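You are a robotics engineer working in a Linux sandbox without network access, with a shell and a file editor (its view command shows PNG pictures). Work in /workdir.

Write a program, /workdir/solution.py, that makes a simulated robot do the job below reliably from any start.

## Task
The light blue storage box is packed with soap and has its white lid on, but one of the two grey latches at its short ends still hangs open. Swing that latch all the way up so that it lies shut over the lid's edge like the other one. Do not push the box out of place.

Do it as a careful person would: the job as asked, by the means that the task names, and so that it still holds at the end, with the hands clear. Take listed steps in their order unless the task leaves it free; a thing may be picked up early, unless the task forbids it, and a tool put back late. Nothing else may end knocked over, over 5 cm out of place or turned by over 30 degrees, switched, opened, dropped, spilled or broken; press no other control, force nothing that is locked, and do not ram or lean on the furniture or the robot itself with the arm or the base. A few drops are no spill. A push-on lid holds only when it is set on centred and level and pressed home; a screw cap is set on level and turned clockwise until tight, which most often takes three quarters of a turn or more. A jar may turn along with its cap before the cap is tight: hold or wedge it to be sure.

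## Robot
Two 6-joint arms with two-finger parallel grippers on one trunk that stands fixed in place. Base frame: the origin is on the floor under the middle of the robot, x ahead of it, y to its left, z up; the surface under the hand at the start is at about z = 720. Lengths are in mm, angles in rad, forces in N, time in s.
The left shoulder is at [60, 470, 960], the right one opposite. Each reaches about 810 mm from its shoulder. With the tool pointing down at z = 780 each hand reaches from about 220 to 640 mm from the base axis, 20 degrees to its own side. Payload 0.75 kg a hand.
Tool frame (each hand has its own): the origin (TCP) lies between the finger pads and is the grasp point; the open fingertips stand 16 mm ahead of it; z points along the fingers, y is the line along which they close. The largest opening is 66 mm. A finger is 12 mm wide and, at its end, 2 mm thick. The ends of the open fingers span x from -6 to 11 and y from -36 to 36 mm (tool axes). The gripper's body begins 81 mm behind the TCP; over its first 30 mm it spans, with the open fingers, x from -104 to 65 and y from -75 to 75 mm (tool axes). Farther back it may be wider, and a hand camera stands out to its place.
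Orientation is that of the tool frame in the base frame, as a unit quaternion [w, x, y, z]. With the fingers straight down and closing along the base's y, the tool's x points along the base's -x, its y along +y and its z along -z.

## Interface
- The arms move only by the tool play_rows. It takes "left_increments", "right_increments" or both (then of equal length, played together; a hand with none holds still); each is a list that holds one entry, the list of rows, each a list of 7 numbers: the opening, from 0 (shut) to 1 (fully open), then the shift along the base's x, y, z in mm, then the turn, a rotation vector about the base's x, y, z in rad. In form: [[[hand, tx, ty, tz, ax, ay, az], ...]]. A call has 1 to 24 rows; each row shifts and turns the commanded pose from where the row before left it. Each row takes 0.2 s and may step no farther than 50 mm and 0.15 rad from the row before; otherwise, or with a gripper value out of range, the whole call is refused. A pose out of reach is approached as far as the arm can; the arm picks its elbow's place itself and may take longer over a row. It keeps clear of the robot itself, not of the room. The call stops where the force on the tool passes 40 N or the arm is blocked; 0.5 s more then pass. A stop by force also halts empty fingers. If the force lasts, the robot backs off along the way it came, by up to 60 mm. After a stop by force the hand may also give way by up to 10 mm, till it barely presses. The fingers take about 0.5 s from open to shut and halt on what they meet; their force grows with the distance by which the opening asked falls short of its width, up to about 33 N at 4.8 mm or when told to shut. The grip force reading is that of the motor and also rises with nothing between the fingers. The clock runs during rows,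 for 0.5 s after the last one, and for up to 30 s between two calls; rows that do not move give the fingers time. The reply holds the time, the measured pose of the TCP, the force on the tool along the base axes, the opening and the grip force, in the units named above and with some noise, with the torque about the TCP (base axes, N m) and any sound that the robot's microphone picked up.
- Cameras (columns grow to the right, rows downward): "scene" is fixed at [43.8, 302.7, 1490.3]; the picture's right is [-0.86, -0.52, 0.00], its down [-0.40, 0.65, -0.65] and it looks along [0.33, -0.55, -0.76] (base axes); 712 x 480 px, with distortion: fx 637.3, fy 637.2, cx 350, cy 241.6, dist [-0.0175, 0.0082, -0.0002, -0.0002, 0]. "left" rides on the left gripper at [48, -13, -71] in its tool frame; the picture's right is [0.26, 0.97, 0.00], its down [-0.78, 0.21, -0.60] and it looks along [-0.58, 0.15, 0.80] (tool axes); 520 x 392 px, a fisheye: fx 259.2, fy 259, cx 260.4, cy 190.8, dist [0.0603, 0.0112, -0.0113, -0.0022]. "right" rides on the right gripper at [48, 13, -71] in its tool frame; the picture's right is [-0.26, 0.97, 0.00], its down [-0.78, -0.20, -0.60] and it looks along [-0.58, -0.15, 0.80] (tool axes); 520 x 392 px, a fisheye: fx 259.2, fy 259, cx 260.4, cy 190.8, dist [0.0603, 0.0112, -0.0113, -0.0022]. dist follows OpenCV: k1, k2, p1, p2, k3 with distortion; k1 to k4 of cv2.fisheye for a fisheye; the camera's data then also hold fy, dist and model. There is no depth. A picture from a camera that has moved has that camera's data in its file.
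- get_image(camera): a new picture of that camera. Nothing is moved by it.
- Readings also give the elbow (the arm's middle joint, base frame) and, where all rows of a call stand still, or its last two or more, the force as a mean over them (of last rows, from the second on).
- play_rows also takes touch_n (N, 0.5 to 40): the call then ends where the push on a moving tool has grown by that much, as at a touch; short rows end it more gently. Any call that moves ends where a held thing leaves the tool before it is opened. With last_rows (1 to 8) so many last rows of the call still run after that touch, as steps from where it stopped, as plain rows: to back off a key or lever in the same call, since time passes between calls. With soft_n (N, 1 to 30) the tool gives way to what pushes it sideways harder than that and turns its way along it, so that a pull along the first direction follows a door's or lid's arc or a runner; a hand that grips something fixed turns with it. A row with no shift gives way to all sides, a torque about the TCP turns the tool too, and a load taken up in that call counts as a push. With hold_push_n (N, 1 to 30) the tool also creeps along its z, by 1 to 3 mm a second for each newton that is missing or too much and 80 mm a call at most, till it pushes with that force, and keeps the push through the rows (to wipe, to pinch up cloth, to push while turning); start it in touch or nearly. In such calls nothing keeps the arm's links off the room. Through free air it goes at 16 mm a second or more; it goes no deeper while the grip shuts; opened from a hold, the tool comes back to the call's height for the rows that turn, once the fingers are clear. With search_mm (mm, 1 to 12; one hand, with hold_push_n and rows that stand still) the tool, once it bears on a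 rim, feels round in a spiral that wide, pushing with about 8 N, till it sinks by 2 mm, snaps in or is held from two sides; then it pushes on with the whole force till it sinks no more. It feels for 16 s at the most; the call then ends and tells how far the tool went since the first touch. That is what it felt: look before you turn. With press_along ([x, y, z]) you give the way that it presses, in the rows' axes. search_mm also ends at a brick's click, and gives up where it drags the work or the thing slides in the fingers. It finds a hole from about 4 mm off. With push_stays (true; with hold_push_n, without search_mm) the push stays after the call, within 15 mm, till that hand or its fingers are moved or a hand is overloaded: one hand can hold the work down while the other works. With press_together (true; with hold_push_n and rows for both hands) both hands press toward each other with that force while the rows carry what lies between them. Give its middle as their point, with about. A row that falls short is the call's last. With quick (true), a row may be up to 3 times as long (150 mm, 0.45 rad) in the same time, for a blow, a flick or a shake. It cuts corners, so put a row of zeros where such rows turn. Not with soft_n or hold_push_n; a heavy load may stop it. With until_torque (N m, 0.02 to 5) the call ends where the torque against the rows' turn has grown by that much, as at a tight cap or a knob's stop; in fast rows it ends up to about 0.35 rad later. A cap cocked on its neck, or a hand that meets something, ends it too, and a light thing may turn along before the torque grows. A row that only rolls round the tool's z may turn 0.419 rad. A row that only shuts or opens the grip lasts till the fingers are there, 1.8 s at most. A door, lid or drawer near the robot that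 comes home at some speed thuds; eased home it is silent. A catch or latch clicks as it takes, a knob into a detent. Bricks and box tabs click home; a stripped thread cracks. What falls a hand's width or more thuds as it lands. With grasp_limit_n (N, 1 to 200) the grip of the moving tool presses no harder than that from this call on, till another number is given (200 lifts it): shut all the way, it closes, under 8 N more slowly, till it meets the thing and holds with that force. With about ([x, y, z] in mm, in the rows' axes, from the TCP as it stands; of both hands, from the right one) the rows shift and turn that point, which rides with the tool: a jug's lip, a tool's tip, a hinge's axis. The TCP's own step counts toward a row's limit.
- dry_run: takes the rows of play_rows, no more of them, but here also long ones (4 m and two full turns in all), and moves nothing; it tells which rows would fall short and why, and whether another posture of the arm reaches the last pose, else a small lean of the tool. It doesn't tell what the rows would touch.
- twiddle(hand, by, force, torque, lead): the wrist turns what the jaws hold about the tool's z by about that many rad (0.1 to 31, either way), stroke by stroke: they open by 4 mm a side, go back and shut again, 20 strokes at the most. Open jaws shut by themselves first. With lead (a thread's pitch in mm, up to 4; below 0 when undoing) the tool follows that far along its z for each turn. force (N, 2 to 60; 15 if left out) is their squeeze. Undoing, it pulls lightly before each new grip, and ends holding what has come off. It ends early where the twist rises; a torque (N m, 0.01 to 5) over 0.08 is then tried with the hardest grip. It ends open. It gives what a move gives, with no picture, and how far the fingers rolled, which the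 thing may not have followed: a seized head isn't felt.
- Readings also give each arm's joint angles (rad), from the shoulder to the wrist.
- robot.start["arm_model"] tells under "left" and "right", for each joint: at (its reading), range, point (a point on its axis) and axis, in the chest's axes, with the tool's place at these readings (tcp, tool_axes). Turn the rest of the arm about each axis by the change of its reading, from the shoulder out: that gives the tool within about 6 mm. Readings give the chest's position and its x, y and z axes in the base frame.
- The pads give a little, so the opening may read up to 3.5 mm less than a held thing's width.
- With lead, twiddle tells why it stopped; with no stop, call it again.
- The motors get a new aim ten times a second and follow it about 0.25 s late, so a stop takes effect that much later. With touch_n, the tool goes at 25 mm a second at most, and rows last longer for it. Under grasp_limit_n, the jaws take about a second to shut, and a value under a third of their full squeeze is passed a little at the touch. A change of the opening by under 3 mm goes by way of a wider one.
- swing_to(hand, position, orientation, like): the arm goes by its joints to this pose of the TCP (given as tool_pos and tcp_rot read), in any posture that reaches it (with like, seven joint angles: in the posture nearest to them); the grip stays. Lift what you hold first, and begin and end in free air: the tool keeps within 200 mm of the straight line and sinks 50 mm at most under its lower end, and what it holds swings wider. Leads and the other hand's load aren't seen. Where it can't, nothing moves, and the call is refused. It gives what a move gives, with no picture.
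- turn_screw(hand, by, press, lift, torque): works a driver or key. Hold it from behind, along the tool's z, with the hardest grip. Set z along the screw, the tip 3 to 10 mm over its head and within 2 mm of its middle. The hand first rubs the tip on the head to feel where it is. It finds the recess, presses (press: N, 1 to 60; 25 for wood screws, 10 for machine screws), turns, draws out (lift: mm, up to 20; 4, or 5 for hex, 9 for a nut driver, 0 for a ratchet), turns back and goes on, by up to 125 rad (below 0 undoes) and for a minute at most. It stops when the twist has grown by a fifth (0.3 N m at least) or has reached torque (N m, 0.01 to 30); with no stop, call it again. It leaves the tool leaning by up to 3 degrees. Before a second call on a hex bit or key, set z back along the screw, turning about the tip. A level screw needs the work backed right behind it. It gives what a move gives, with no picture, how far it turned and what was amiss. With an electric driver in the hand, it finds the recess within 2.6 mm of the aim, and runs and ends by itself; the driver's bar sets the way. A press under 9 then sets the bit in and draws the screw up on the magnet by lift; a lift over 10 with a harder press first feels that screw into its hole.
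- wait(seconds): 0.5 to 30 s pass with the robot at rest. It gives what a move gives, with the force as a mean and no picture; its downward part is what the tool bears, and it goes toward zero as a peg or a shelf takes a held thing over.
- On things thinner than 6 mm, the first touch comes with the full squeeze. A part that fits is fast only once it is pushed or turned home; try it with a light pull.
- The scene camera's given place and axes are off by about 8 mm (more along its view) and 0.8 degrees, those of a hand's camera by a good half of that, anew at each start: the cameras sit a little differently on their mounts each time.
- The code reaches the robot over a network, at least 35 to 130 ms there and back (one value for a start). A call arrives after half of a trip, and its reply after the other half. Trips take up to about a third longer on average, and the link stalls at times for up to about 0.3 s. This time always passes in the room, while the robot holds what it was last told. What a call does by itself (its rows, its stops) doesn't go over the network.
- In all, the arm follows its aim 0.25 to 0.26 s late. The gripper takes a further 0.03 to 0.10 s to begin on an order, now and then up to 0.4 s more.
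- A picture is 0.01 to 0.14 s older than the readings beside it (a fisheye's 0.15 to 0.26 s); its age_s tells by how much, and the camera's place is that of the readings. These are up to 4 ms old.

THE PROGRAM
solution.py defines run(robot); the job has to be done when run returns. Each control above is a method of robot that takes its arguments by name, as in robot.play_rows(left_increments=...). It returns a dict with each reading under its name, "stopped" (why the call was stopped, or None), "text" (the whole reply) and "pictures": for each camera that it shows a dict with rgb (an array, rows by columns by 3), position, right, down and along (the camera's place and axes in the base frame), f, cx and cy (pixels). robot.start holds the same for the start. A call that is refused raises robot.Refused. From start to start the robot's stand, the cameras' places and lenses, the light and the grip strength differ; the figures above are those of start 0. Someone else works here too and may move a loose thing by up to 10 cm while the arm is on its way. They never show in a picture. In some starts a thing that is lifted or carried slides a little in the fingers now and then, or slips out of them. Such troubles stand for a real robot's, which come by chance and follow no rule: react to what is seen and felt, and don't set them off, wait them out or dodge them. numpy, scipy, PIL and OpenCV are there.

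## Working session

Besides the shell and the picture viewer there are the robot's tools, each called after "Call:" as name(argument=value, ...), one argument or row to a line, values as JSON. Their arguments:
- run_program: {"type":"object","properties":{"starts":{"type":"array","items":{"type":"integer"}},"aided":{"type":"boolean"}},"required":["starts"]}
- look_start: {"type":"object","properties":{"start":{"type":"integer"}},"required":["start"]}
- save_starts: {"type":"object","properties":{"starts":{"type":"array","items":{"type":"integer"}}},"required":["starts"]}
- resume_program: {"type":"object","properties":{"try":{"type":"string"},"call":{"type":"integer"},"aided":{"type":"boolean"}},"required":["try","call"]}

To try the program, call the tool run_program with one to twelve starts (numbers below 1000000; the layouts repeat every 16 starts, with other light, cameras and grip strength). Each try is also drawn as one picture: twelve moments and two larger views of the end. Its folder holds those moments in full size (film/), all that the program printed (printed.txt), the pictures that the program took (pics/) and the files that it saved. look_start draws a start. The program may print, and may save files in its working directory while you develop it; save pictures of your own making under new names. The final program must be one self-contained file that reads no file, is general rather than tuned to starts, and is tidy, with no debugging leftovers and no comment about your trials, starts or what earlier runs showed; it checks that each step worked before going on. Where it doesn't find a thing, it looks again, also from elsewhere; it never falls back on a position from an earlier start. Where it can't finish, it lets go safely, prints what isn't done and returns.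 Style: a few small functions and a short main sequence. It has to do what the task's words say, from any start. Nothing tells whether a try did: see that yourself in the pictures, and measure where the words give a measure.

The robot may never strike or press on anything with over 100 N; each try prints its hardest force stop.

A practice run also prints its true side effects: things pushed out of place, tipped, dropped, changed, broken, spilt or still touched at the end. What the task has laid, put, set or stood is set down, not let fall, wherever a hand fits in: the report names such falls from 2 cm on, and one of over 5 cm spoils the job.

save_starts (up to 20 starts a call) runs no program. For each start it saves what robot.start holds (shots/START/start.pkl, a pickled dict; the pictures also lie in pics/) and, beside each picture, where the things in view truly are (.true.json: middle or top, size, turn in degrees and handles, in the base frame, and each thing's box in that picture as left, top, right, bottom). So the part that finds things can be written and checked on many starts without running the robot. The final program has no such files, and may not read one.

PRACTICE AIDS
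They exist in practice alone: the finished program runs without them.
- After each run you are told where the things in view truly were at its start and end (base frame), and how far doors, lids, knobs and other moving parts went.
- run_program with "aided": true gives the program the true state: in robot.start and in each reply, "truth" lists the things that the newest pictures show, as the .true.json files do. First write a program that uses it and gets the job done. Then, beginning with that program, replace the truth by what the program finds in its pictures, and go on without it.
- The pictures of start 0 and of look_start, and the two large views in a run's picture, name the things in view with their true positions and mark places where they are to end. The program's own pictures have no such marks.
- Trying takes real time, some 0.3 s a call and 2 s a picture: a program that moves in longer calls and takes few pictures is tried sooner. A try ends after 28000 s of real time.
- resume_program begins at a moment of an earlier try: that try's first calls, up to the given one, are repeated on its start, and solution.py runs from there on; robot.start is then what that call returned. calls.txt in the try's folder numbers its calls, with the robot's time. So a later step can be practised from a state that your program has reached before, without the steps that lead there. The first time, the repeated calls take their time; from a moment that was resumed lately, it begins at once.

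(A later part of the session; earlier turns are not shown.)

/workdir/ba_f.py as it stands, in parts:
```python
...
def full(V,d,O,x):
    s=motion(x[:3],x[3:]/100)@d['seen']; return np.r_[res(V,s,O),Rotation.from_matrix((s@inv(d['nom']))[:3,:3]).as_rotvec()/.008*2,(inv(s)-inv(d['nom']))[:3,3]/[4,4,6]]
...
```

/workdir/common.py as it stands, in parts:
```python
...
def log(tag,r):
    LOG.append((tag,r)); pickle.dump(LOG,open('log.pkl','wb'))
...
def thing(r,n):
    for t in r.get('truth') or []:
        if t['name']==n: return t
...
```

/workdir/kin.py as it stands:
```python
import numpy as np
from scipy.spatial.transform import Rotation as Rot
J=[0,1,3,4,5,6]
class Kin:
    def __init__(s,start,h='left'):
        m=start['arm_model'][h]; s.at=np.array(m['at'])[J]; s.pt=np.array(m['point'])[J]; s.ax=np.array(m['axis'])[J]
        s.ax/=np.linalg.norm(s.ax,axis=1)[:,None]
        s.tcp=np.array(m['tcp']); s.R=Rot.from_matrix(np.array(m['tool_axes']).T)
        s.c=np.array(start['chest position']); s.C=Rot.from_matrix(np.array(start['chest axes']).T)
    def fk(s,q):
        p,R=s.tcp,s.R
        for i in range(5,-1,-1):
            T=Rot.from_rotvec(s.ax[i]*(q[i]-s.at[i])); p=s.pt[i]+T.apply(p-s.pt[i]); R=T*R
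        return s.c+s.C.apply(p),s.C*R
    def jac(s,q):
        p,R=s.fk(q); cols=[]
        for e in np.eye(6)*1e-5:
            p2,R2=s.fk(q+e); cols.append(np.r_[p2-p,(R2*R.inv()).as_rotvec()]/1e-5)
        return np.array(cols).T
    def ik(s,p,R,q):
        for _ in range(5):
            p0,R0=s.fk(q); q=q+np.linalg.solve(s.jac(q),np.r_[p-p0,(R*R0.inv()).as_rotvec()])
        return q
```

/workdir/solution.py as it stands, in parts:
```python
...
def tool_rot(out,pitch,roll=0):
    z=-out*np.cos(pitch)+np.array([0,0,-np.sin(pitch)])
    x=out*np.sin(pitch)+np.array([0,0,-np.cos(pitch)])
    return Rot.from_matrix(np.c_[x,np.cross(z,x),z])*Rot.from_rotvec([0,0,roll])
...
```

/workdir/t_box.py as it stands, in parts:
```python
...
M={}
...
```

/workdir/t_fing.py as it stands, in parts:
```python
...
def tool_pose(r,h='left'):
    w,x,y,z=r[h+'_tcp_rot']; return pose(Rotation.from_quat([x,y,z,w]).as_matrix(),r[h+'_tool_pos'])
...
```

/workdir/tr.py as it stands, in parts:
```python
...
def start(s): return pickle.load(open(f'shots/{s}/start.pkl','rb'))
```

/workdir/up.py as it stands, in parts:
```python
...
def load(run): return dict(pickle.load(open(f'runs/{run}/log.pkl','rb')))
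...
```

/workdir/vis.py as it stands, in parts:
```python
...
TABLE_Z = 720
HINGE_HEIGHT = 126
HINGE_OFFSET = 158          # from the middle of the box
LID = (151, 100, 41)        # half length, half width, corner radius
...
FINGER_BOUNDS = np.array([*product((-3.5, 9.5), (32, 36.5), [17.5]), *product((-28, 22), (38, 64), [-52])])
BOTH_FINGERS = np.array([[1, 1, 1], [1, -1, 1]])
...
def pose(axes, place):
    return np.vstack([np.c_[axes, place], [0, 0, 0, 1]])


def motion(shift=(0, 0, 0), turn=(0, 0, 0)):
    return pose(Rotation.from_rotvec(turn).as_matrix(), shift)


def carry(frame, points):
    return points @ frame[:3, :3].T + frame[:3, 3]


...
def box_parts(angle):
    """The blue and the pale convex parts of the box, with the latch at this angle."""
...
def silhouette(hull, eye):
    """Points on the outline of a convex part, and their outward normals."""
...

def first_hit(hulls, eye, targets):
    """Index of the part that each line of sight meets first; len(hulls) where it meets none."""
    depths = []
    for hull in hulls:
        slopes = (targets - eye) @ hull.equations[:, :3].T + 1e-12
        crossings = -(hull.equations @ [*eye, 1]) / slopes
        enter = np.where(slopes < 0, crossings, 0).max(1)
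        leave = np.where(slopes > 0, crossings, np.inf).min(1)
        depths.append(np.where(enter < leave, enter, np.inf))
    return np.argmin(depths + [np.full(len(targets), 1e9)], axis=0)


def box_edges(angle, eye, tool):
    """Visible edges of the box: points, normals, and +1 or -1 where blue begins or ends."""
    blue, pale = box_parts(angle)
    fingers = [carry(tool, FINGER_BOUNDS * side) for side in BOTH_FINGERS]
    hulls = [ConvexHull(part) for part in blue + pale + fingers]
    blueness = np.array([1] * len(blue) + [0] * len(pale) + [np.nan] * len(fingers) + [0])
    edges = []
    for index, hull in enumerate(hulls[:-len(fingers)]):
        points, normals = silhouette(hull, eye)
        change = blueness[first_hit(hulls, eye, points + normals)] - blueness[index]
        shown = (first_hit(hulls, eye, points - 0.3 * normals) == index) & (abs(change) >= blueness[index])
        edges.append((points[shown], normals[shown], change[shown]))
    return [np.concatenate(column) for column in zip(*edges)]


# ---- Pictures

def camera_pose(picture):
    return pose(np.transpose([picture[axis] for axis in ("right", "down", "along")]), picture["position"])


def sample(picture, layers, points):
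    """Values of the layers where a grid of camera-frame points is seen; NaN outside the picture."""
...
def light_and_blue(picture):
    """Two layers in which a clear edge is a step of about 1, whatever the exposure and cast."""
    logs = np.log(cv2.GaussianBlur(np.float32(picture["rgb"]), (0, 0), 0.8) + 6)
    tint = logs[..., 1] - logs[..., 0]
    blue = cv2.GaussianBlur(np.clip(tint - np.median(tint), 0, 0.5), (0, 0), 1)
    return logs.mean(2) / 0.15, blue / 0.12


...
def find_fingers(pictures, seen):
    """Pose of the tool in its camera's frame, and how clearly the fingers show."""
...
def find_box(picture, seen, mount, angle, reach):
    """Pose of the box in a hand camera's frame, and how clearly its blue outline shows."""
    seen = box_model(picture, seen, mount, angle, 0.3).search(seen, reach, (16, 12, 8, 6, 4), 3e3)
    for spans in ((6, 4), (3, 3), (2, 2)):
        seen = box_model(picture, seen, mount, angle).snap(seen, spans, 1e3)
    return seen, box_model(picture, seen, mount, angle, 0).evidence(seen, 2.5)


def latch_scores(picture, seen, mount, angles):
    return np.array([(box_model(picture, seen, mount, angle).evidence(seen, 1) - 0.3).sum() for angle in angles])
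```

```bash
cd /workdir && python3 - <<'E'
s=open('vis.py').read()
i=s.index('def first_hit('); j=s.index('# ---- Pictures')
s=s[:i]+'''def first_hit(hulls, eye, targets):
    """The part that each line of sight meets first (len(hulls) for none), and its normal there."""
    hit, depth, normals = np.full(len(targets), len(hulls)), np.full(len(targets), np.inf), 0 * targets
    for index, hull in enumerate(hulls):
        slopes = (targets - eye) @ hull.equations[:, :3].T + 1e-12
        crossings = -(hull.equations @ [*eye, 1]) / slopes
        entries, exits = np.where(slopes < 0, crossings, 0), np.where(slopes > 0, crossings, np.inf)
        met = entries.max(1) < np.minimum(depth, exits.min(1))
        hit[met], depth[met], normals[met] = index, entries[met].max(1), hull.equations[entries[met].argmax(1), :3]
    return hit, normals


def bodies(angle, tool):
    """Hulls of the box and the fingers, and for each result of first_hit: 1 blue, 0 not, NaN finger."""
    blue, pale = box_parts(angle)
    fingers = [carry(tool, FINGER_BOUNDS * side) for side in BOTH_FINGERS]
    blueness = [1] * len(blue) + [0] * len(pale) + [np.nan] * len(fingers) + [0]
    return [ConvexHull(part) for part in blue + pale + fingers], np.array(blueness)


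def box_edges(angle, eye, tool):
    """Visible edges of the box: points, normals, and +1 or -1 where blue begins or ends."""
    hulls, blueness = bodies(angle, tool)
    edges = []
    for index, hull in enumerate(hulls[:-2]):
        points, normals = silhouette(hull, eye)
        change = blueness[first_hit(hulls, eye, points + normals)[0]] - blueness[index]
        shown = (first_hit(hulls, eye, points - 0.3 * normals)[0] == index) & (abs(change) >= blueness[index])
        edges.append((points[shown], normals[shown], change[shown]))
    return map(np.concatenate, zip(*edges))


'''+s[j:]
i=s.index('def latch_scores(')
s=s[:i]+'''def latch_scores(picture, seen, mount, angles):
    """The angle at which the modelled faces round the hinge look most evenly coloured."""
    eye, tool = inv(seen)[:3, 3], inv(seen) @ mount
    spots = np.random.default_rng(0).uniform([-8, -40, -30], [28, 40, 30], (5000, 3))
    colours = sample(picture, light_and_blue(picture), carry(seen, spots)[None])[:, 0]
    hulls, blueness = bodies(0, tool)
    clear = np.isfinite(colours[0] + blueness[first_hit(hulls, eye, spots)[0]])
    spots, (light, blue) = spots[clear], colours[:, clear]

    def spread(values, keys):
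        groups = np.unique(keys, return_inverse=True)[1]
        means = np.bincount(groups, values) / np.bincount(groups)
        return np.log(abs(values - means[groups]).mean())

    def unevenness(angle):
        part, normals = first_hit(bodies(angle, tool)[0], eye, spots)
        return spread(light, part + np.round(normals[:, 2] * 3) / 10), spread(blue, blueness[part] == 1)
    return -np.array([unevenness(angle) for angle in angles])
'''
open('vis.py','w').write(s)
E
cat > t_ang.py <<'E'
from t_box import *
import os
jobs=[(f'007_start{s}',t,0,45) for s in(0,4,8,9) for t in['0','a','c','d','f']]+[(f'0{r}_start5',f'v{i}',0,45) for r in('08','09','10','11') for i in range(14)]
def fit(a):
    run,t,err,reach=a; r=load(run)[t]; l=thing(r,'blue box right latch'); pic=r['pictures']['left']; mount=M[run[4:]]
    B=motion(l['pivot'],[0,0,np.radians(115)]); T=tool_pose(r['last'])
    return find_box(pic,mount@inv(T)@B,mount,l['now'] if l['now']>160 else 0,reach)[0]
def ang(i):
    run,t,_,_=jobs[i]; r=load(run)[t]; l=thing(r,'blue box right latch'); A=np.r_[-6:24:3,24:180:6]; t0=time.time()
    S=latch_scores(r['pictures']['left'],SE[i],M[run[4:]],A); o=f"{run} {t:4} {l['now']:6}"
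    for sc in(*S.T,S.sum(1)): b=A[sc.argmax()]; o+=f" | {b:4} m{sc.max()-sc[abs(A-b)>10].max():.2f}"
    return o+f' {time.time()-t0:.1f}'
if __name__=='__main__':
    if not os.path.exists('seen.pkl'):
        with Pool(2) as P: pickle.dump(P.map(fit,jobs),open('seen.pkl','wb'))
    SE=pickle.load(open('seen.pkl','rb'))
    with Pool(2) as P:
        for x in P.imap(ang,range(len(jobs))): print(x,flush=True)
E
time OMP_NUM_THREADS=1 python3 t_ang.py
```

```text
007_start0 0     168.0 |  174 m0.09 |  174 m0.10 |  174 m0.23 1.0
007_start0 a     168.0 |  174 m0.02 |  174 m0.04 |  174 m0.06 1.2
007_start0 c     168.0 |   36 m0.00 |  168 m0.10 |  168 m0.11 1.0
007_start0 d     168.0 |   60 m0.00 |  168 m0.07 |  168 m0.08 1.1
007_start0 f     168.0 |   36 m0.09 |  174 m0.01 |  168 m0.07 1.0
007_start4 0     168.0 |  174 m0.07 |  174 m0.08 |  174 m0.25 0.8
007_start4 a     168.0 |  174 m0.06 |  174 m0.06 |  174 m0.12 1.2
007_start4 c     168.0 |   42 m0.02 |  168 m0.06 |  168 m0.08 1.2
007_start4 d     168.0 |   42 m0.03 |  168 m0.03 |  168 m0.04 1.2
007_start4 f     168.0 |   42 m0.01 |  174 m0.03 |  168 m0.07 1.2
007_start8 0     168.0 |  174 m0.11 |  174 m0.12 |  174 m0.35 0.9
007_start8 a     168.0 |  174 m0.05 |  174 m0.05 |  174 m0.14 1.3
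007_start8 c     168.0 |   30 m0.01 |  174 m0.03 |  168 m0.06 1.0
007_start8 d     168.0 |   42 m0.00 |  174 m0.03 |  168 m0.05 1.1
007_start8 f     168.0 |   36 m0.02 |  174 m0.04 |  174 m0.04 1.0
007_start9 0     168.0 |  174 m0.13 |  168 m0.13 |  174 m0.22 1.3
007_start9 a     168.0 |  174 m0.04 |  174 m0.06 |  174 m0.11 1.2
007_start9 c     168.0 |   30 m0.00 |  168 m0.03 |  168 m0.03 1.2
007_start9 d     168.0 |   54 m0.00 |  168 m0.05 |  168 m0.05 1.2
007_start9 f     168.0 |   36 m0.01 |  168 m0.03 |  168 m0.04 1.0
008_start5 v0    168.0 |   36 m0.02 |  174 m0.02 |  168 m0.05 1.3
008_start5 v1    168.0 |   48 m0.02 |  174 m0.03 |  174 m0.03 1.2
008_start5 v2    168.0 |   48 m0.02 |  174 m0.03 |  174 m0.03 1.0
008_start5 v3    168.0 |  102 m0.01 |  168 m0.04 |  174 m0.02 0.7
008_start5 v4    168.0 |  174 m0.05 |  168 m0.18 |  174 m0.25 0.4
008_start5 v5    168.0 |  174 m0.08 |  168 m0.16 |  174 m0.27 0.9
008_start5 v6    168.0 |   96 m0.01 |  168 m0.11 |  174 m0.21 0.5
008_start5 v7    168.0 |   96 m0.03 |  168 m0.05 |  168 m0.05 1.1
008_start5 v8    168.0 |   48 m0.01 |  168 m0.07 |  168 m0.08 1.0
008_start5 v9    168.0 |  174 m0.04 |  168 m0.05 |  168 m0.08 1.3
008_start5 v10   168.0 |   36 m0.05 |  162 m0.02 |  162 m0.01 1.3
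008_start5 v11   168.0 |   36 m0.01 |  168 m0.04 |  168 m0.05 1.7
008_start5 v12   168.0 |   48 m0.01 |  174 m0.00 |  174 m0.02 1.3
008_start5 v13   168.0 |  168 m0.01 |   72 m0.00 |  168 m0.01 0.7
009_start5 v0     59.4 |   54 m0.09 |   54 m0.08 |   54 m0.19 1.4
009_start5 v1     59.4 |   42 m0.05 |    6 m0.06 |    6 m0.11 1.2
009_start5 v2     59.4 |   15 m0.05 |   54 m0.32 |   54 m0.31 1.4
009_start5 v3     59.4 |   60 m0.12 |   60 m0.41 |   60 m0.52 0.5
009_start5 v4     59.4 |   60 m0.12 |   54 m0.32 |   54 m0.35 0.4
009_start5 v5     59.4 |   60 m0.03 |   60 m0.09 |   60 m0.14 1.0
009_start5 v6     59.4 |   54 m0.04 |   54 m0.59 |   54 m0.85 0.5
009_start5 v7     59.4 |   60 m0.06 |   60 m0.65 |   60 m0.92 0.8
009_start5 v8     59.4 |   12 m0.04 |   54 m0.21 |   54 m0.27 1.1
009_start5 v9     59.4 |   60 m0.16 |   60 m0.63 |   60 m0.87 1.0
009_start5 v10    59.4 |  108 m0.00 |   -6 m0.18 |   -6 m0.19 1.2
009_start5 v11    59.4 |   48 m0.13 |    9 m0.02 |   48 m0.18 1.2
009_start5 v12    59.4 |   54 m0.13 |   54 m0.05 |   54 m0.18 1.0
009_start5 v13    59.4 |   15 m0.06 |   60 m0.23 |   60 m0.38 0.4
010_start5 v0     14.1 |   24 m0.02 |    3 m0.07 |    9 m0.11 1.0
010_start5 v1     14.1 |  174 m0.00 |    3 m0.09 |    9 m0.10 1.0
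010_start5 v2     14.1 |   66 m0.02 |    0 m0.08 |    6 m0.08 0.9
010_start5 v3     14.1 |   12 m0.13 |    3 m0.06 |   12 m0.28 0.4
010_start5 v4     14.1 |   12 m0.13 |    6 m0.03 |    9 m0.31 0.5
010_start5 v5     14.1 |    9 m0.03 |   -6 m0.02 |    9 m0.15 1.1
010_start5 v6     14.1 |   12 m0.17 |    3 m0.06 |   12 m0.31 0.7
010_start5 v7     14.1 |    9 m0.10 |   -3 m0.03 |    9 m0.25 0.7
010_start5 v8     14.1 |    9 m0.04 |    6 m0.10 |    9 m0.17 1.0
010_start5 v9     14.1 |   12 m0.04 |    6 m0.08 |   12 m0.26 0.9
010_start5 v10    14.1 |   21 m0.05 |    9 m0.10 |    9 m0.05 1.1
010_start5 v11    14.1 |   21 m0.03 |   12 m0.07 |   12 m0.05 1.1
010_start5 v12    14.1 |   24 m0.00 |    6 m0.06 |   12 m0.09 0.9
010_start5 v13    14.1 |   54 m0.03 |   15 m0.00 |   30 m0.00 0.3
011_start5 v0      0.1 |    9 m0.00 |    3 m0.08 |    9 m0.05 1.1
011_start5 v1      0.1 |   12 m0.02 |    3 m0.13 |    9 m0.05 0.9
011_start5 v2      0.1 |    9 m0.01 |    0 m0.11 |    6 m0.08 1.0
011_start5 v3      0.1 |    0 m0.02 |   -3 m0.06 |    0 m0.11 0.4
011_start5 v4      0.1 |   -3 m0.09 |   -6 m0.05 |   -3 m0.19 0.4
011_start5 v5      0.1 |   15 m0.06 |    0 m0.03 |   12 m0.01 1.0
011_start5 v6      0.1 |    0 m0.03 |   -3 m0.05 |    0 m0.12 0.5
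011_start5 v7      0.1 |    9 m0.02 |    0 m0.05 |    9 m0.08 0.8
011_start5 v8      0.1 |    9 m0.11 |    0 m0.10 |    9 m0.07 1.1
011_start5 v9      0.1 |    0 m0.04 |    3 m0.08 |    0 m0.10 1.0
011_start5 v10     0.1 |  114 m0.01 |    0 m0.14 |    0 m0.04 1.1
011_start5 v11     0.1 |   90 m0.00 |    0 m0.06 |    3 m0.07 1.2
011_start5 v12     0.1 |   48 m0.02 |    3 m0.06 |    9 m0.03 0.9
011_start5 v13     0.1 |   12 m0.04 |   78 m0.00 |  174 m0.00 0.4
real	1m18.198s
user	2m0.005s
sys	0m25.592s
```

```bash
cd /workdir && cat > arm.py <<'E'


def find_lid(picture):
    """Pose of the lid's outline in a picture from above, and how well it matches (up to 1)."""
    x, y = np.mgrid[50:850:4, -600:600:4]
    plane = np.dstack([x, y, np.full(x.shape, TABLE_Z + HINGE_HEIGHT + 25)])
    white = np.log(cv2.GaussianBlur(np.float32(picture["rgb"]), (0, 0), 1).min(2) + 10)
    white = sample(picture, [white], carry(inv(camera_pose(picture)), plane))[0]
    slope = np.nan_to_num(np.gradient(white))
    bright = np.nan_to_num(np.clip(white - np.nanpercentile(white, 97) + 0.6, -0.3, 0.3))
    features = [*slope / (norm(slope, axis=0) + 0.05), bright]
    matches = []
    for yaw in np.radians(np.arange(0, 180, 3)):
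        local = np.dstack(np.mgrid[-180:181:4, -180:181:4]) @ motion(turn=(0, 0, yaw))[:2, :2]
        inside = 1 / (1 + np.exp((norm((abs(local) - LID[:2] + LID[2]).clip(0), axis=2) - LID[2]) / 2.5))
        rim = np.array(np.gradient(inside))
        kernels = [*rim / norm(rim, axis=0).sum(), inside / inside.sum()]
        score = sum(cv2.filter2D(f, -1, k, borderType=cv2.BORDER_CONSTANT) for f, k in zip(features, kernels))
        matches.append((score.max(), x.flat[score.argmax()], y.flat[score.argmax()], yaw))
    score, x, y, yaw = max(matches)
    return motion((x, y, TABLE_Z + HINGE_HEIGHT), (0, 0, yaw)), score


JOINTS = [0, 1, 3, 4, 5, 6]
SAG = np.array([0, -22, -4, 0, -4, 0]) / 1000
PLAY = np.array([2.5, 19, 7, 2, 4, 3]) / 1000
PITCH = 8


def difference(goal, start):
    return np.r_[(goal - start)[:3, 3], Rotation.from_matrix(goal[:3, :3] @ start[:3, :3].T).as_rotvec()]


class Hand:
    def __init__(self, robot, name, box):
        self.robot, self.name, self.state = robot, name, robot.start
        side = 1 if name == "left" else -1
        self.tip = np.array([3, 33 * side, 16])
        self.attitude = Rotation.from_euler("YZ", [-90 - PITCH, 90 * side], degrees=True).as_matrix()
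        self.box, self.skew = box, box[:3, :3]
        self.pictures = [robot.start["pictures"][name]]
        self.aim = self.tool()
        self.mount = inv(camera_pose(self.pictures[0])) @ self.aim

    def tool(self):
        w, x, y, z = self.state[self.name + "_tcp_rot"]
        return pose(Rotation.from_quat([x, y, z, w]).as_matrix(), self.state[self.name + "_tool_pos"])

    def place(self):
        return carry(inv(self.box) @ self.tool(), self.tip)

    def goal(self, place):
        axes = self.skew @ self.attitude
        return pose(axes, carry(self.box, place) - axes @ self.tip)

    def jacobian(self):
        model, columns = self.robot.start["arm_model"][self.name], []
        link = pose(np.transpose(self.state["chest axes"]), self.state["chest position"])
        for j in JOINTS:
            axis, point = link[:3, :3] @ model["axis"][j], carry(link, model["point"][j])
            columns.append([*np.cross(axis, self.tool()[:3, 3] - point), *axis])
            turn = self.state[self.name + "_joint angles"][j] - model["at"][j]
            link = motion(point, axis * turn) @ motion(-point) @ link
        return np.transpose(columns)

    def swing(self, place):
        self.aim = self.goal(place)
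        quaternion = np.roll(Rotation.from_matrix(self.aim[:3, :3]).as_quat(), 1)
        self.state = self.robot.swing_to(hand=self.name, position=self.aim[:3, 3].tolist(), orientation=quaternion.tolist(),
                                         like=[*self.state[self.name + "_joint angles"][:4], 0, -0.8, 0])

    def step(self, place, trim=0):
        goal, jacobian = self.goal(place), self.jacobian()
        gap = np.linalg.solve(jacobian, difference(goal, self.tool()))
        lead = jacobian @ (SAG + PLAY * np.clip(gap / 0.003, -1, 1)) + trim
        aim = pose(motion(turn=lead[3:])[:3, :3] @ goal[:3, :3], goal[:3, 3] + lead[:3])
        change = difference(aim, self.aim)
        count = min(24, int(max(norm(change[:3]) / 15, norm(change[3:]) / 0.1)) + 1)
        self.state = self.robot.play_rows(**{self.name + "_increments": [[[1, *(change / count).tolist()]] * count]})
        self.aim = aim
        print('step', place, 'miss', (self.place() - place).round(1), 'gap', (gap * 1000).round(), 'lag', (np.linalg.solve(self.jacobian(), difference(aim, self.tool())) * 1000).round(1), self.state[self.name + '_contact_force'], self.state['stopped'], 'reach' in self.state['text'])

    def settle(self, place):
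        trim = 0
        for _ in range(4):
            self.step(place, trim)
            if norm(self.place() - place) < 1.5:
                break
            trim = trim + 0.5 * difference(self.goal(place), self.tool())

    def photo(self):
        self.state = self.robot.wait(seconds=0.5)
        self.reply = self.robot.get_image(camera=self.name)
        self.pictures.append(self.reply["pictures"][self.name])

    def calibrate(self):
        self.mount, clarity = find_fingers(self.pictures, self.mount)
        print('fingers', inv(self.mount)[:3, 3].round(1), clarity)

    def locate(self, angle, reach):
        read, before = self.tool(), self.place()
        axes = self.skew.T @ read[:3, :3]
        seen, ev = find_box(self.pictures[-1], self.mount @ inv(pose(axes, before - axes @ self.tip)), self.mount, angle, reach)
        tool = inv(seen) @ self.mount
        self.skew = read[:3, :3] @ tool[:3, :3].T
        upright = motion(turn=(0, 0, np.arctan2(self.skew[1, 0], self.skew[0, 0])))
        self.box = motion(carry(read, self.tip)) @ upright @ motion(-carry(tool, self.tip))
        print('locate', self.place().round(1), 'change', (self.place() - before).round(1), 'q', ev[ev != 0].mean().round(2))
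        return seen
E
cat > main.py <<'E'


import pickle
LOG=[]
def run(robot):
    np.set_printoptions(suppress=True,linewidth=200)
    lid,score=find_lid(robot.start['pictures']['scene']); print(lid[:3,3],score)
    h=Hand(robot,'left',lid@motion((HINGE_OFFSET,0,0))); LOG.append(('start',robot.start))
    def shot(tag):
        h.photo(); r=h.reply; r.update(last=h.state,mount=h.mount,box=h.box,skew=h.skew); LOG.append((tag,r))
        print('  ',tag,h.place().round(1),[(t['now'],t['pivot']) for t in r.get('truth',[]) if t['name']=='blue box right latch'])
    try:
        h.swing((90,0,85)); shot('0'); h.calibrate(); h.locate(168,110)
        h.step((75,0,10)); shot('a'); h.locate(168,45)
        h.step((50,0,-30)); shot('b'); h.calibrate(); h.locate(168,30)
        h.settle((30,0,-37)); shot('c'); h.locate(168,15)
        h.settle((15,0,-37))
        for i,(u,z) in enumerate([(0,-37),(-15,-36),(-16,-30),(-15,-25),(-7,-26),(0,-25),(7,-22),(13,-17),(18,-11),(20,-4),(19,3),(17,9),(14,14),(12.5,15)]):
            h.step((u,0,z)); shot(f's{i}')
        views=[(45,0,-5),(35,-30,0),(45,35,15),(30,45,50),(60,0,90)]
        h.step((40,0,12))
        for i,p in enumerate(views): h.step(p); shot(f'p{i}')
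        h.step((45,0,5)); h.settle((25,0,13))
        for i,(u,z) in enumerate([(15,14),(12,15),(10,16),(8,16),(6,16),(4,16)]):
            h.step((u,0,z)); shot(f't{i}')
        h.step((40,0,12))
        for i,p in enumerate(views): h.step(p); shot(f'q{i}')
    finally:
        pickle.dump(LOG,open('log.pkl','wb'))
E
cat vis.py arm.py main.py > solution.py && python3 - <<'E'
from solution import *; from tr import *; from common import tool_rot
class R: start=start(0)
h=Hand(R,'left',np.eye(4)); print(h.attitude.round(3), tool_rot(np.array([1.,0,0]),np.radians(8),-np.pi/2).as_matrix().round(3), Hand(R,'right',np.eye(4)).attitude.round(2)); print(h.jacobian().round(2)); print(find_lid(R.start['pictures']['scene']))
from kin import *; print(Kin(R.start).jac(np.array(R.start['left_joint angles'])[J]).round(2))
E
```

```text
[[-0.     0.139 -0.99 ]
 [ 1.     0.    -0.   ]
 [ 0.    -0.99  -0.139]] [[ 0.     0.139 -0.99 ]
 [ 1.    -0.     0.   ]
 [-0.    -0.99  -0.139]] [[-0.   -0.14 -0.99]
 [-1.    0.    0.  ]
 [ 0.    0.99 -0.14]]
[[-3.8192e+02  2.9980e+01 -1.1767e+02 -1.6016e+02 -1.1853e+02 -5.0000e-01]
 [-2.8309e+02 -4.0510e+01  1.5898e+02 -1.1855e+02  1.6017e+02  5.4000e-01]
 [-0.0000e+00 -4.7537e+02 -2.9667e+02 -2.9000e-01  3.2800e+00  1.0000e-02]
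 [ 0.0000e+00  8.0000e-01  8.0000e-01 -5.9000e-01  8.0000e-01  1.0000e-02]
 [ 0.0000e+00  5.9000e-01  5.9000e-01  8.0000e-01  5.9000e-01 -1.0000e-02]
 [-1.0000e+00  0.0000e+00  0.0000e+00 -0.0000e+00 -0.0000e+00  1.0000e+00]]
(array([[-4.06736643e-01, -9.13545458e-01,  0.00000000e+00,
         3.86000000e+02],
       [ 9.13545458e-01, -4.06736643e-01,  0.00000000e+00,
        -1.72000000e+02],
       [ 0.00000000e+00,  0.00000000e+00,  1.00000000e+00,
         8.46000000e+02],
       [ 0.00000000e+00,  0.00000000e+00,  0.00000000e+00,
         1.00000000e+00]]), np.float32(0.6499633))
[[-3.8238e+02  2.9730e+01 -1.1794e+02 -1.6052e+02 -1.1879e+02 -4.0000e-02]
 [-2.8263e+02 -4.0160e+01  1.5934e+02 -1.1881e+02  1.6052e+02  9.0000e-02]
 [ 0.0000e+00 -4.7549e+02 -2.9678e+02  3.5000e-01  3.1900e+00  0.0000e+00]
 [-0.0000e+00  8.0000e-01  8.0000e-01 -5.9000e-01  8.0000e-01  1.0000e-02]
 [-0.0000e+00  5.9000e-01  5.9000e-01  8.0000e-01  5.9000e-01 -1.0000e-02]
 [-1.0000e+00 -0.0000e+00 -0.0000e+00 -0.0000e+00 -0.0000e+00  1.0000e+00]]
```

Call:
run_program(
  starts=[0,4,8],
  aided=true,
)

```text
start 0: the program ran to its end; ended at 88 s after 108 calls; force stops 0; side effects: none; picture: runs/014_start0/film.png
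truly, at the start (base frame, mm): blue box right latch middle [331.0, -29.0, 831.0], turned to 168.0 degrees (shut 0.0, open 168.0); box lid middle [397.0, -170.0, 870.0], turned 115.0 degrees; lid carry handle middle [420.0, -159.0, 877.0], turned to -0.0 degrees (shut 0.0, open 90.0); storage box middle [397.0, -170.0, 795.0], turned 115.0 degrees; blue box left latch middle [466.0, -318.0, 860.0], turned to 0.0 degrees (shut 0.0, open 168.0); clear plastic bag middle [557.0, 178.0, 755.0]; soap pack middle [545.0, 5.0, 740.0], turned 80.0 degrees; bare soap bar middle [589.0, 166.0, 764.0], turned 160.0 degrees; bare soap bar middle [589.0, 165.0, 735.0], turned 159.0 degrees; soap pack middle [595.0, -53.0, 770.0], turned 68.0 degrees; soap pack middle [579.0, -142.0, 772.0], turned 160.0 degrees; soap pack middle [615.0, 39.0, 734.0], turned 96.0 degrees; soap pack middle [555.0, -125.0, 737.0], turned 91.0 degrees; soap pack middle [300.0, 400.0, 736.0], turned 90.0 degrees; soap pack middle [571.0, -266.0, 742.0], turned 103.0 degrees; soap pack middle [624.0, -95.0, 734.0], turned 94.0 degrees
truly, at the end (base frame, mm): blue box right latch middle [330.0, -24.0, 858.0], turned to 15.6 degrees (shut 0.0, open 168.0); box lid middle [400.0, -176.0, 870.0], turned 115.0 degrees; lid carry handle middle [423.0, -165.0, 877.0], turned to -0.0 degrees (shut 0.0, open 90.0); storage box middle [400.0, -175.0, 795.0], turned 115.0 degrees; blue box left latch middle [468.0, -323.0, 860.0], turned to 0.0 degrees (shut 0.0, open 168.0); soap pack middle [545.0, 5.0, 740.0], turned 80.0 degrees; clear plastic bag middle [557.0, 178.0, 755.0]; soap pack middle [595.0, -53.0, 770.0], turned 68.0 degrees; bare soap bar middle [589.0, 166.0, 764.0], turned 160.0 degrees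; soap pack middle [579.0, -142.0, 772.0], turned 160.0 degrees; soap pack middle [555.0, -125.0, 737.0], turned 91.0 degrees; soap pack middle [615.0, 39.0, 734.0], turned 96.0 degrees; bare soap bar middle [589.0, 165.0, 735.0], turned 159.0 degrees; soap pack middle [571.0, -266.0, 742.0], turned 103.0 degrees; soap pack middle [624.0, -95.0, 734.0], turned 94.0 degrees; soap pack middle [300.0, 400.0, 736.0], turned 90.0 degrees
truly, parts that move: blue box right latch turns from 0 (shut) to 168 (open) degrees: 168 at the start, 15.6 to 168 on the way, 15.6 at the end; lid carry handle turns from 0 (shut) to 90 (open) degrees: -0 at the start, -0 to -0 on the way, -0 at the end; blue box left latch turns from 0 (shut) to 168 (open) degrees: 0 at the start, 0 to 0 on the way, 0 at the end
miss [ 0.2 -0.5 -0.1] gap [ 2.  3. -7.  4.  4. -0.] lag [  4.7  -2.2 -14.7   8.5  -1.8  -0.4] [-6.0, 10.9, 5.7] None False
step (15, 0, 14) miss [ 1.   0.1 -1. ] gap [  4.  14. -39.   5.  23.   1.] lag [  3.1  -2.7 -14.5   4.4   0.8   1.9] [-5.6, 11.9, 5.9] None False
   t0 [15.5  0.1 13.1] [(15.9, [330.0, -27.0, 846.0])]
step (12, 0, 15) miss [ 2.1  0.2 -1.4] gap [  1.   1. -13.   2.   9.   1.] lag [  1.3 -13.6 -18.4   2.8   1.7  -4. ] [-6.7, 9.6, 1.2] None False
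   t1 [13.8  0.3 13.6] [(15.9, [330.0, -27.0, 846.0])]
step (10, 0, 16) miss [ 2.9 -0.1 -2.8] gap [  1.   1. -14.   1.   8.  -5.] lag [  3.8 -15.  -19.9   8.8   0.6 -10.5] [-9.3, 15.2, 3.7] None False
   t2 [12.6 -0.3 13.2] [(15.8, [331.0, -28.0, 846.0])]
step (8, 0, 16) miss [ 2.9 -0.2 -3. ] gap [  3.   4. -16.   5.   4.  -1.] lag [  5.4  -1.8 -19.7  10.1  -2.5  -5.4] [-11.3, 16.3, 8.6] None False
   t3 [10.6 -0.4 13. ] [(15.8, [332.0, -29.0, 846.0])]
step (6, 0, 16) miss [ 3.9 -0.5 -3.4] gap [  3.   3. -16.   5.   4.  -1.] lag [  5.2  -2.2 -24.    7.3   3.6  -2.7] [-10.5, 16.9, 9.4] None False
   t4 [ 9.7 -0.5 12.6] [(15.7, [333.0, -30.0, 846.0])]
step (4, 0, 16) miss [ 3.3 -0.7 -3.3] gap [  3.   4. -20.   5.   8.  -1.] lag [  5.9  -2.7 -21.7   8.    1.9  -3.1] [-9.0, 17.0, 6.7] None False
   t5 [ 6.9 -0.7 11.7] [(15.6, [334.0, -32.0, 846.0])]
step (40, 0, 12) miss [-0.7  0.   3.7] gap [ -1. -48. 135.   8. -99. -10.] lag [ -1.4 -34.8   3.6   0.4 -13.1  -7.6] [6.4, -11.1, -10.8] None False
step (45, 0, -5) miss [-0.5 -0.6  1. ] gap [ -1.  60.  13.   0. -70. -10.] lag [ 1.2 -2.8  4.2  3.  -5.2 -5.3] [2.0, -5.2, 5.7] None False
   q0 [45.4 -0.3 -4.8] [(15.6, [334.0, -32.0, 846.0])]
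step (35, -30, 0) miss [ 1.   0.8 -0.3] gap [ -93.   -1.  -43. -101.   41.   36.] lag [ -0.  -27.3 -15.3   4.4  -1.1  -4.1] [-4.4, 5.0, -6.7] None False
   q1 [ 35.2 -29.6   0.3] [(15.6, [334.0, -32.0, 846.0])]
step (45, 35, 15) miss [-0.7 -1.1  2.4] gap [ 197.  -74.   85.  229.   -0. -100.] lag [  6.1 -39.2   0.6   8.4   4.4 -11. ] [5.9, -8.9, -12.3] None False
   q2 [44.7 33.9 17.3] [(15.6, [334.0, -32.0, 846.0])]
step (30, 45, 50) miss [-1.  -1.7 -2. ] gap [ 34. -92. -44.  44. 142. -24.] lag [  8.  -43.7 -13.5  10.1   6.1  -9.8] [0.7, 3.4, -11.0] None False
   q3 [28.6 43.4 48.5] [(15.6, [334.0, -32.0, 846.0])]
step (60, 0, 90) miss [-2.2 -0.5  2.9] gap [-123. -193.  138. -146.   62.   69.] lag [ -0.1 -40.6   3.2   2.5   6.    2.6] [5.9, -11.7, -10.0] None False
   q4 [59.1 -0.4 93.3] [(15.6, [334.0, -32.0, 846.0])]

start 4: the program ran to its end; ended at 100 s after 113 calls; force stops 0; side effects: none; picture: runs/014_start4/film.png
truly, at the start (base frame, mm): blue box right latch middle [431.0, -29.0, 831.0], turned to 168.0 degrees (shut 0.0, open 168.0); box lid middle [497.0, -170.0, 870.0], turned 115.0 degrees; lid carry handle middle [520.0, -159.0, 877.0], turned to -0.0 degrees (shut 0.0, open 90.0); storage box middle [497.0, -170.0, 795.0], turned 115.0 degrees; blue box left latch middle [566.0, -318.0, 860.0], turned to 0.0 degrees (shut 0.0, open 168.0); soap pack middle [400.0, 400.0, 736.0], turned 90.0 degrees; soap pack middle [645.0, 5.0, 740.0], turned 80.0 degrees; clear plastic bag middle [657.0, 178.0, 755.0]; bare soap bar middle [689.0, 166.0, 764.0], turned 160.0 degrees; bare soap bar middle [689.0, 165.0, 735.0], turned 159.0 degrees; soap pack middle [695.0, -53.0, 770.0], turned 67.0 degrees; soap pack middle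 [715.0, 39.0, 734.0], turned 96.0 degrees; soap pack middle [679.0, -142.0, 772.0], turned 160.0 degrees
truly, at the end (base frame, mm): blue box right latch middle [432.0, -25.0, 843.0], turned to 82.2 degrees (shut 0.0, open 168.0); box lid middle [504.0, -183.0, 870.0], turned 114.0 degrees; lid carry handle middle [527.0, -172.0, 877.0], turned to -0.0 degrees (shut 0.0, open 90.0); storage box middle [503.0, -182.0, 795.0], turned 114.0 degrees; soap pack middle [645.0, 5.0, 740.0], turned 80.0 degrees; blue box left latch middle [571.0, -330.0, 860.0], turned to 0.0 degrees (shut 0.0, open 168.0); clear plastic bag middle [657.0, 178.0, 755.0]; soap pack middle [695.0, -53.0, 770.0], turned 67.0 degrees; bare soap bar middle [689.0, 166.0, 764.0], turned 160.0 degrees; soap pack middle [655.0, -125.0, 737.0], turned 91.0 degrees; soap pack middle [679.0, -142.0, 772.0], turned 160.0 degrees; soap pack middle [715.0, 39.0, 734.0], turned 96.0 degrees; bare soap bar middle [689.0, 165.0, 735.0], turned 159.0 degrees; soap pack middle [400.0, 400.0, 736.0], turned 90.0 degrees
truly, parts that move: blue box right latch turns from 0 (shut) to 168 (open) degrees: 168 at the start, 37.2 to 168 on the way, 82.2 at the end; lid carry handle turns from 0 (shut) to 90 (open) degrees: -0 at the start, -0 to -0 on the way, -0 at the end; blue box left latch turns from 0 (shut) to 168 (open) degrees: 0 at the start, 0 to 0 on the way, 0 at the end
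e
step (25, 0, 13) miss [0.2 0.3 0.1] gap [-1. -1. -1. -2. -3. -2.] lag [ -2.5 -30.5  -7.7  -3.5  -8.   -3.5] [0.6, -0.3, -2.9] None False
step (15, 0, 14) miss [ 0.   0.9 -1.2] gap [  6.  16. -43.  -1.  27.   8.] lag [  1.6  -5.5 -11.1   0.    2.4  -1.7] [-9.3, 10.5, 4.9] None False
   t0 [14.8  1.3 12.1] [(69.6, [437.0, -37.0, 846.0])]
step (12, 0, 15) miss [ 0.4  0.4 -1. ] gap [ -0.  -2. -12.  -2.  13.   0.] lag [ -2.  -34.  -13.7  -8.3   0.4   1.8] [-5.9, 7.1, -2.0] None False
   t1 [12.4  0.3 14.7] [(65.7, [437.0, -37.0, 846.0])]
step (10, 0, 16) miss [-0.1  0.2  1.7] gap [  0.   1. -10.  -4.   9.   3.] lag [  0.5 -12.8 -13.   -4.    8.4   1.9] [-10.7, 12.6, 4.6] None False
   t2 [ 9.8  0.2 17.5] [(57.3, [437.0, -37.0, 846.0])]
step (8, 0, 16) miss [-0.9  0.   3.5] gap [ 1.  5. -9. -1. 10. -3.] lag [  0.4   1.2 -10.4  -4.1   3.   -3.5] [-11.9, 15.0, 9.1] None False
   t3 [ 6.7  0.  20. ] [(49.6, [438.0, -38.0, 846.0])]
step (6, 0, 16) miss [-1.2  0.2  6. ] gap [ 0.  8. -7. -4.  8.  1.] lag [ -1.5   4.9 -11.   -7.7   4.3   2.6] [-12.0, 13.7, 9.4] None False
   t4 [ 4.5  0.3 22.2] [(42.9, [438.0, -38.0, 846.0])]
step (4, 0, 16) miss [-1.2  0.4  7.5] gap [-1. 12. -7. -6.  8.  3.] lag [ -0.5   6.3 -11.5  -1.9   9.5  -3.2] [-12.4, 12.6, 9.4] None False
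   t5 [ 2.6  0.4 23.6] [(37.2, [438.0, -38.0, 846.0])]
step (40, 0, 12) miss [-0.   0.1 -1.2] gap [-23. -52. 158.   4. -86. -37.] lag [ -3.  -46.2   7.2   1.6 -14.   -7.9] [9.8, -10.7, -10.5] None False
step (45, 0, -5) miss [ 0.5 -0.7 -2.1] gap [ -4.  38.  15.  12. -56. -30.] lag [-2.2 -8.3  2.1 -4.5 -2.5  0.2] [4.6, -2.4, 6.1] None False
   q0 [45.8 -0.6 -7.5] [(82.2, [438.0, -38.0, 846.0])]
step (35, -30, 0) miss [-0.1  0.6 -1.1] gap [ -68.    9.  -75. -103.   49.   67.] lag [ -5.4  -2.2 -12.6  -9.5  -5.8   4.2] [-9.7, 8.4, 6.5] None False
   q1 [ 34.7 -29.6  -1. ] [(82.2, [438.0, -38.0, 846.0])]
step (45, 35, 15) miss [-1.2 -1.  -1.2] gap [ 141. -100.  148.  188.  -14. -119.] lag [  5.4 -46.6   7.7  10.6  -8.7  -5.2] [10.0, -9.0, -10.6] None False
   q2 [44.1 34.1 14.3] [(82.2, [438.0, -38.0, 846.0])]
step (30, 45, 50) miss [-1.7 -1.1 -4.2] gap [ 38. -80. -33.  29. 110.  18.] lag [  6.6 -49.4  -7.7  14.1   3.2  -6.6] [0.0, 2.2, -10.7] None False
   q3 [27.8 44.4 46.9] [(82.2, [438.0, -38.0, 846.0])]
step (60, 0, 90) miss [-1.2 -0.3 -0.8] gap [-125. -162.  108. -180.   30.  119.] lag [ -1.7 -44.9   0.1  -4.    6.4   1.9] [10.0, -9.8, -9.6] None False
   q4 [59.1 -0.1 89.1] [(82.2, [438.0, -38.0, 846.0])]

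start 8: the program ran to its end; ended at 93 s after 108 calls; force stops 0; side effects: none; picture: runs/014_start8/film.png
truly, at the start (base frame, mm): blue box right latch middle [381.0, -29.0, 831.0], turned to 168.0 degrees (shut 0.0, open 168.0); box lid middle [447.0, -170.0, 870.0], turned 115.0 degrees; lid carry handle middle [470.0, -159.0, 877.0], turned to -0.0 degrees (shut 0.0, open 90.0); storage box middle [447.0, -170.0, 795.0], turned 115.0 degrees; blue box left latch middle [516.0, -318.0, 860.0], turned to 0.0 degrees (shut 0.0, open 168.0); soap pack middle [629.0, -142.0, 772.0], turned 160.0 degrees; soap pack middle [605.0, -125.0, 737.0], turned 91.0 degrees; soap pack middle [645.0, -53.0, 770.0], turned 67.0 degrees; soap pack middle [595.0, 5.0, 740.0], turned 80.0 degrees; soap pack middle [621.0, -267.0, 742.0], turned 103.0 degrees
truly, at the end (base frame, mm): blue box right latch middle [380.0, -23.0, 844.0], turned to 76.4 degrees (shut 0.0, open 168.0); box lid middle [453.0, -181.0, 870.0], turned 115.0 degrees; lid carry handle middle [475.0, -170.0, 877.0], turned to -0.0 degrees (shut 0.0, open 90.0); storage box middle [452.0, -180.0, 795.0], turned 115.0 degrees; soap pack middle [595.0, 5.0, 740.0], turned 80.0 degrees; blue box left latch middle [521.0, -329.0, 860.0], turned to 0.0 degrees (shut 0.0, open 168.0); clear plastic bag middle [607.0, 178.0, 755.0]; soap pack middle [645.0, -53.0, 770.0], turned 67.0 degrees; bare soap bar middle [639.0, 166.0, 764.0], turned 160.0 degrees; soap pack middle [605.0, -125.0, 737.0], turned 91.0 degrees; soap pack middle [629.0, -142.0, 772.0], turned 160.0 degrees; soap pack middle [665.0, 39.0, 734.0], turned 96.0 degrees; bare soap bar middle [639.0, 165.0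, 735.0], turned 159.0 degrees; soap pack middle [674.0, -95.0, 734.0], turned 94.0 degrees; soap pack middle [350.0, 400.0, 736.0], turned 90.0 degrees; soap pack middle [621.0, -267.0, 742.0], turned 103.0 degrees
truly, parts that move: blue box right latch turns from 0 (shut) to 168 (open) degrees: 168 at the start, 34.1 to 168 on the way, 76.4 at the end; lid carry handle turns from 0 (shut) to 90 (open) degrees: -0 at the start, -0 to -0 on the way, -0 at the end; blue box left latch turns from 0 (shut) to 168 (open) degrees: 0 at the start, 0 to 0 on the way, 0 at the end
] None False
step (25, 0, 13) miss [ 0.1  0.2 -0.5] gap [ 0.  1. -7. -1.  9.  2.] lag [ -0.1 -15.2 -14.1  -1.   -0.8  -2.1] [-4.2, 7.1, 0.1] None False
step (15, 0, 14) miss [1.3 0.8 0.8] gap [  5.  15. -40.   2.  21.  -0.] lag [  0.7   1.7 -17.7  -2.9   2.2  -1.3] [-6.5, 9.4, 5.8] None False
   t0 [15.9  0.9 14.7] [(65.5, [386.0, -36.0, 846.0])]
step (12, 0, 15) miss [1.  0.1 0.3] gap [ -1.   6. -17.  -4.  11.   1.] lag [ -2.6   0.9 -16.1  -9.5  -1.1   5.7] [-8.0, 9.3, 5.3] None False
   t1 [12.7  0.1 15.5] [(65.5, [386.0, -36.0, 846.0])]
step (10, 0, 16) miss [ 2.1  0.3 -0.2] gap [ -0.   3. -12.  -6.  10.   6.] lag [ -2.3  -0.9 -20.3 -10.1   2.7   8.6] [-9.2, 14.3, 6.6] None False
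   t2 [11.9  0.3 16. ] [(63.3, [386.0, -36.0, 846.0])]
step (8, 0, 16) miss [0.9 0.3 3.3] gap [ -1.   8. -17.  -8.   6.   6.] lag [ -2.2   4.  -18.3  -8.1   8.3   5.7] [-10.8, 13.8, 8.7] None False
   t3 [ 7.7  0.1 20.4] [(50.0, [386.0, -37.0, 846.0])]
step (6, 0, 16) miss [0.5 0.3 5.8] gap [  0.  10. -11.  -3.  13.   2.] lag [ -0.2   7.9 -17.6  -4.9   8.7   2.4] [-8.5, 12.7, 8.3] None False
   t4 [ 5.9  0.2 22.5] [(43.3, [386.0, -37.0, 846.0])]
step (4, 0, 16) miss [-0.7  0.2  8. ] gap [  1.  14. -13.  -1.  13.   1.] lag [ -0.5   9.4 -14.1  -4.8   8.3   2.8] [-8.0, 12.3, 9.8] None False
   t5 [ 2.5  0.3 24.4] [(34.1, [386.0, -37.0, 846.0])]
step (40, 0, 12) miss [0.6 1.1 2.3] gap [-20. -44. 148. -12. -84. -12.] lag [ -5.9 -34.9   1.3  -5.8 -17.6  -3.7] [6.7, -9.0, -10.1] None False
step (45, 0, -5) miss [0.7 0.5 0.2] gap [ -6.  55.   9.   3. -67. -18.] lag [-2.3 -1.2  0.2  4.  -6.8 -3.8] [0.7, -2.7, 6.2] None False
   q0 [46.1  0.8 -5.5] [(76.4, [386.0, -37.0, 846.0])]
step (35, -30, 0) miss [ 1.2  0.9 -0.1] gap [-79.   8. -64. -96.  47.  50.] lag [ -2.4   1.2 -16.8   0.4  -1.2   3.8] [-8.8, 7.3, 6.2] None False
   q1 [ 35.8 -29.3   0. ] [(76.4, [386.0, -37.0, 846.0])]
step (45, 35, 15) miss [-0.3  0.1  1. ] gap [ 166.  -87.  120.  205.   -6. -101.] lag [ -1.  -39.9   0.5  -7.1  -5.   -2.6] [6.6, -8.7, -12.5] None False
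   q2 [44.8 35.2 16.3] [(76.4, [386.0, -37.0, 846.0])]
step (30, 45, 50) miss [-1.   0.2 -1. ] gap [ 31. -84. -40.  22. 126.   7.] lag [  1.4 -42.3 -14.6  -0.6   9.8  -1.1] [0.2, 1.9, -11.0] None False
   q3 [28.6 45.2 50.2] [(76.4, [386.0, -37.0, 846.0])]
step (60, 0, 90) miss [-1.2  1.1  2.8] gap [-135. -171.  113. -183.   54.  104.] lag [ -3.7 -37.3  -0.6  -0.7   5.2   1.7] [7.3, -10.4, -8.6] None False
   q4 [59.4  0.6 92.4] [(76.4, [386.0, -37.0, 846.0])]
```

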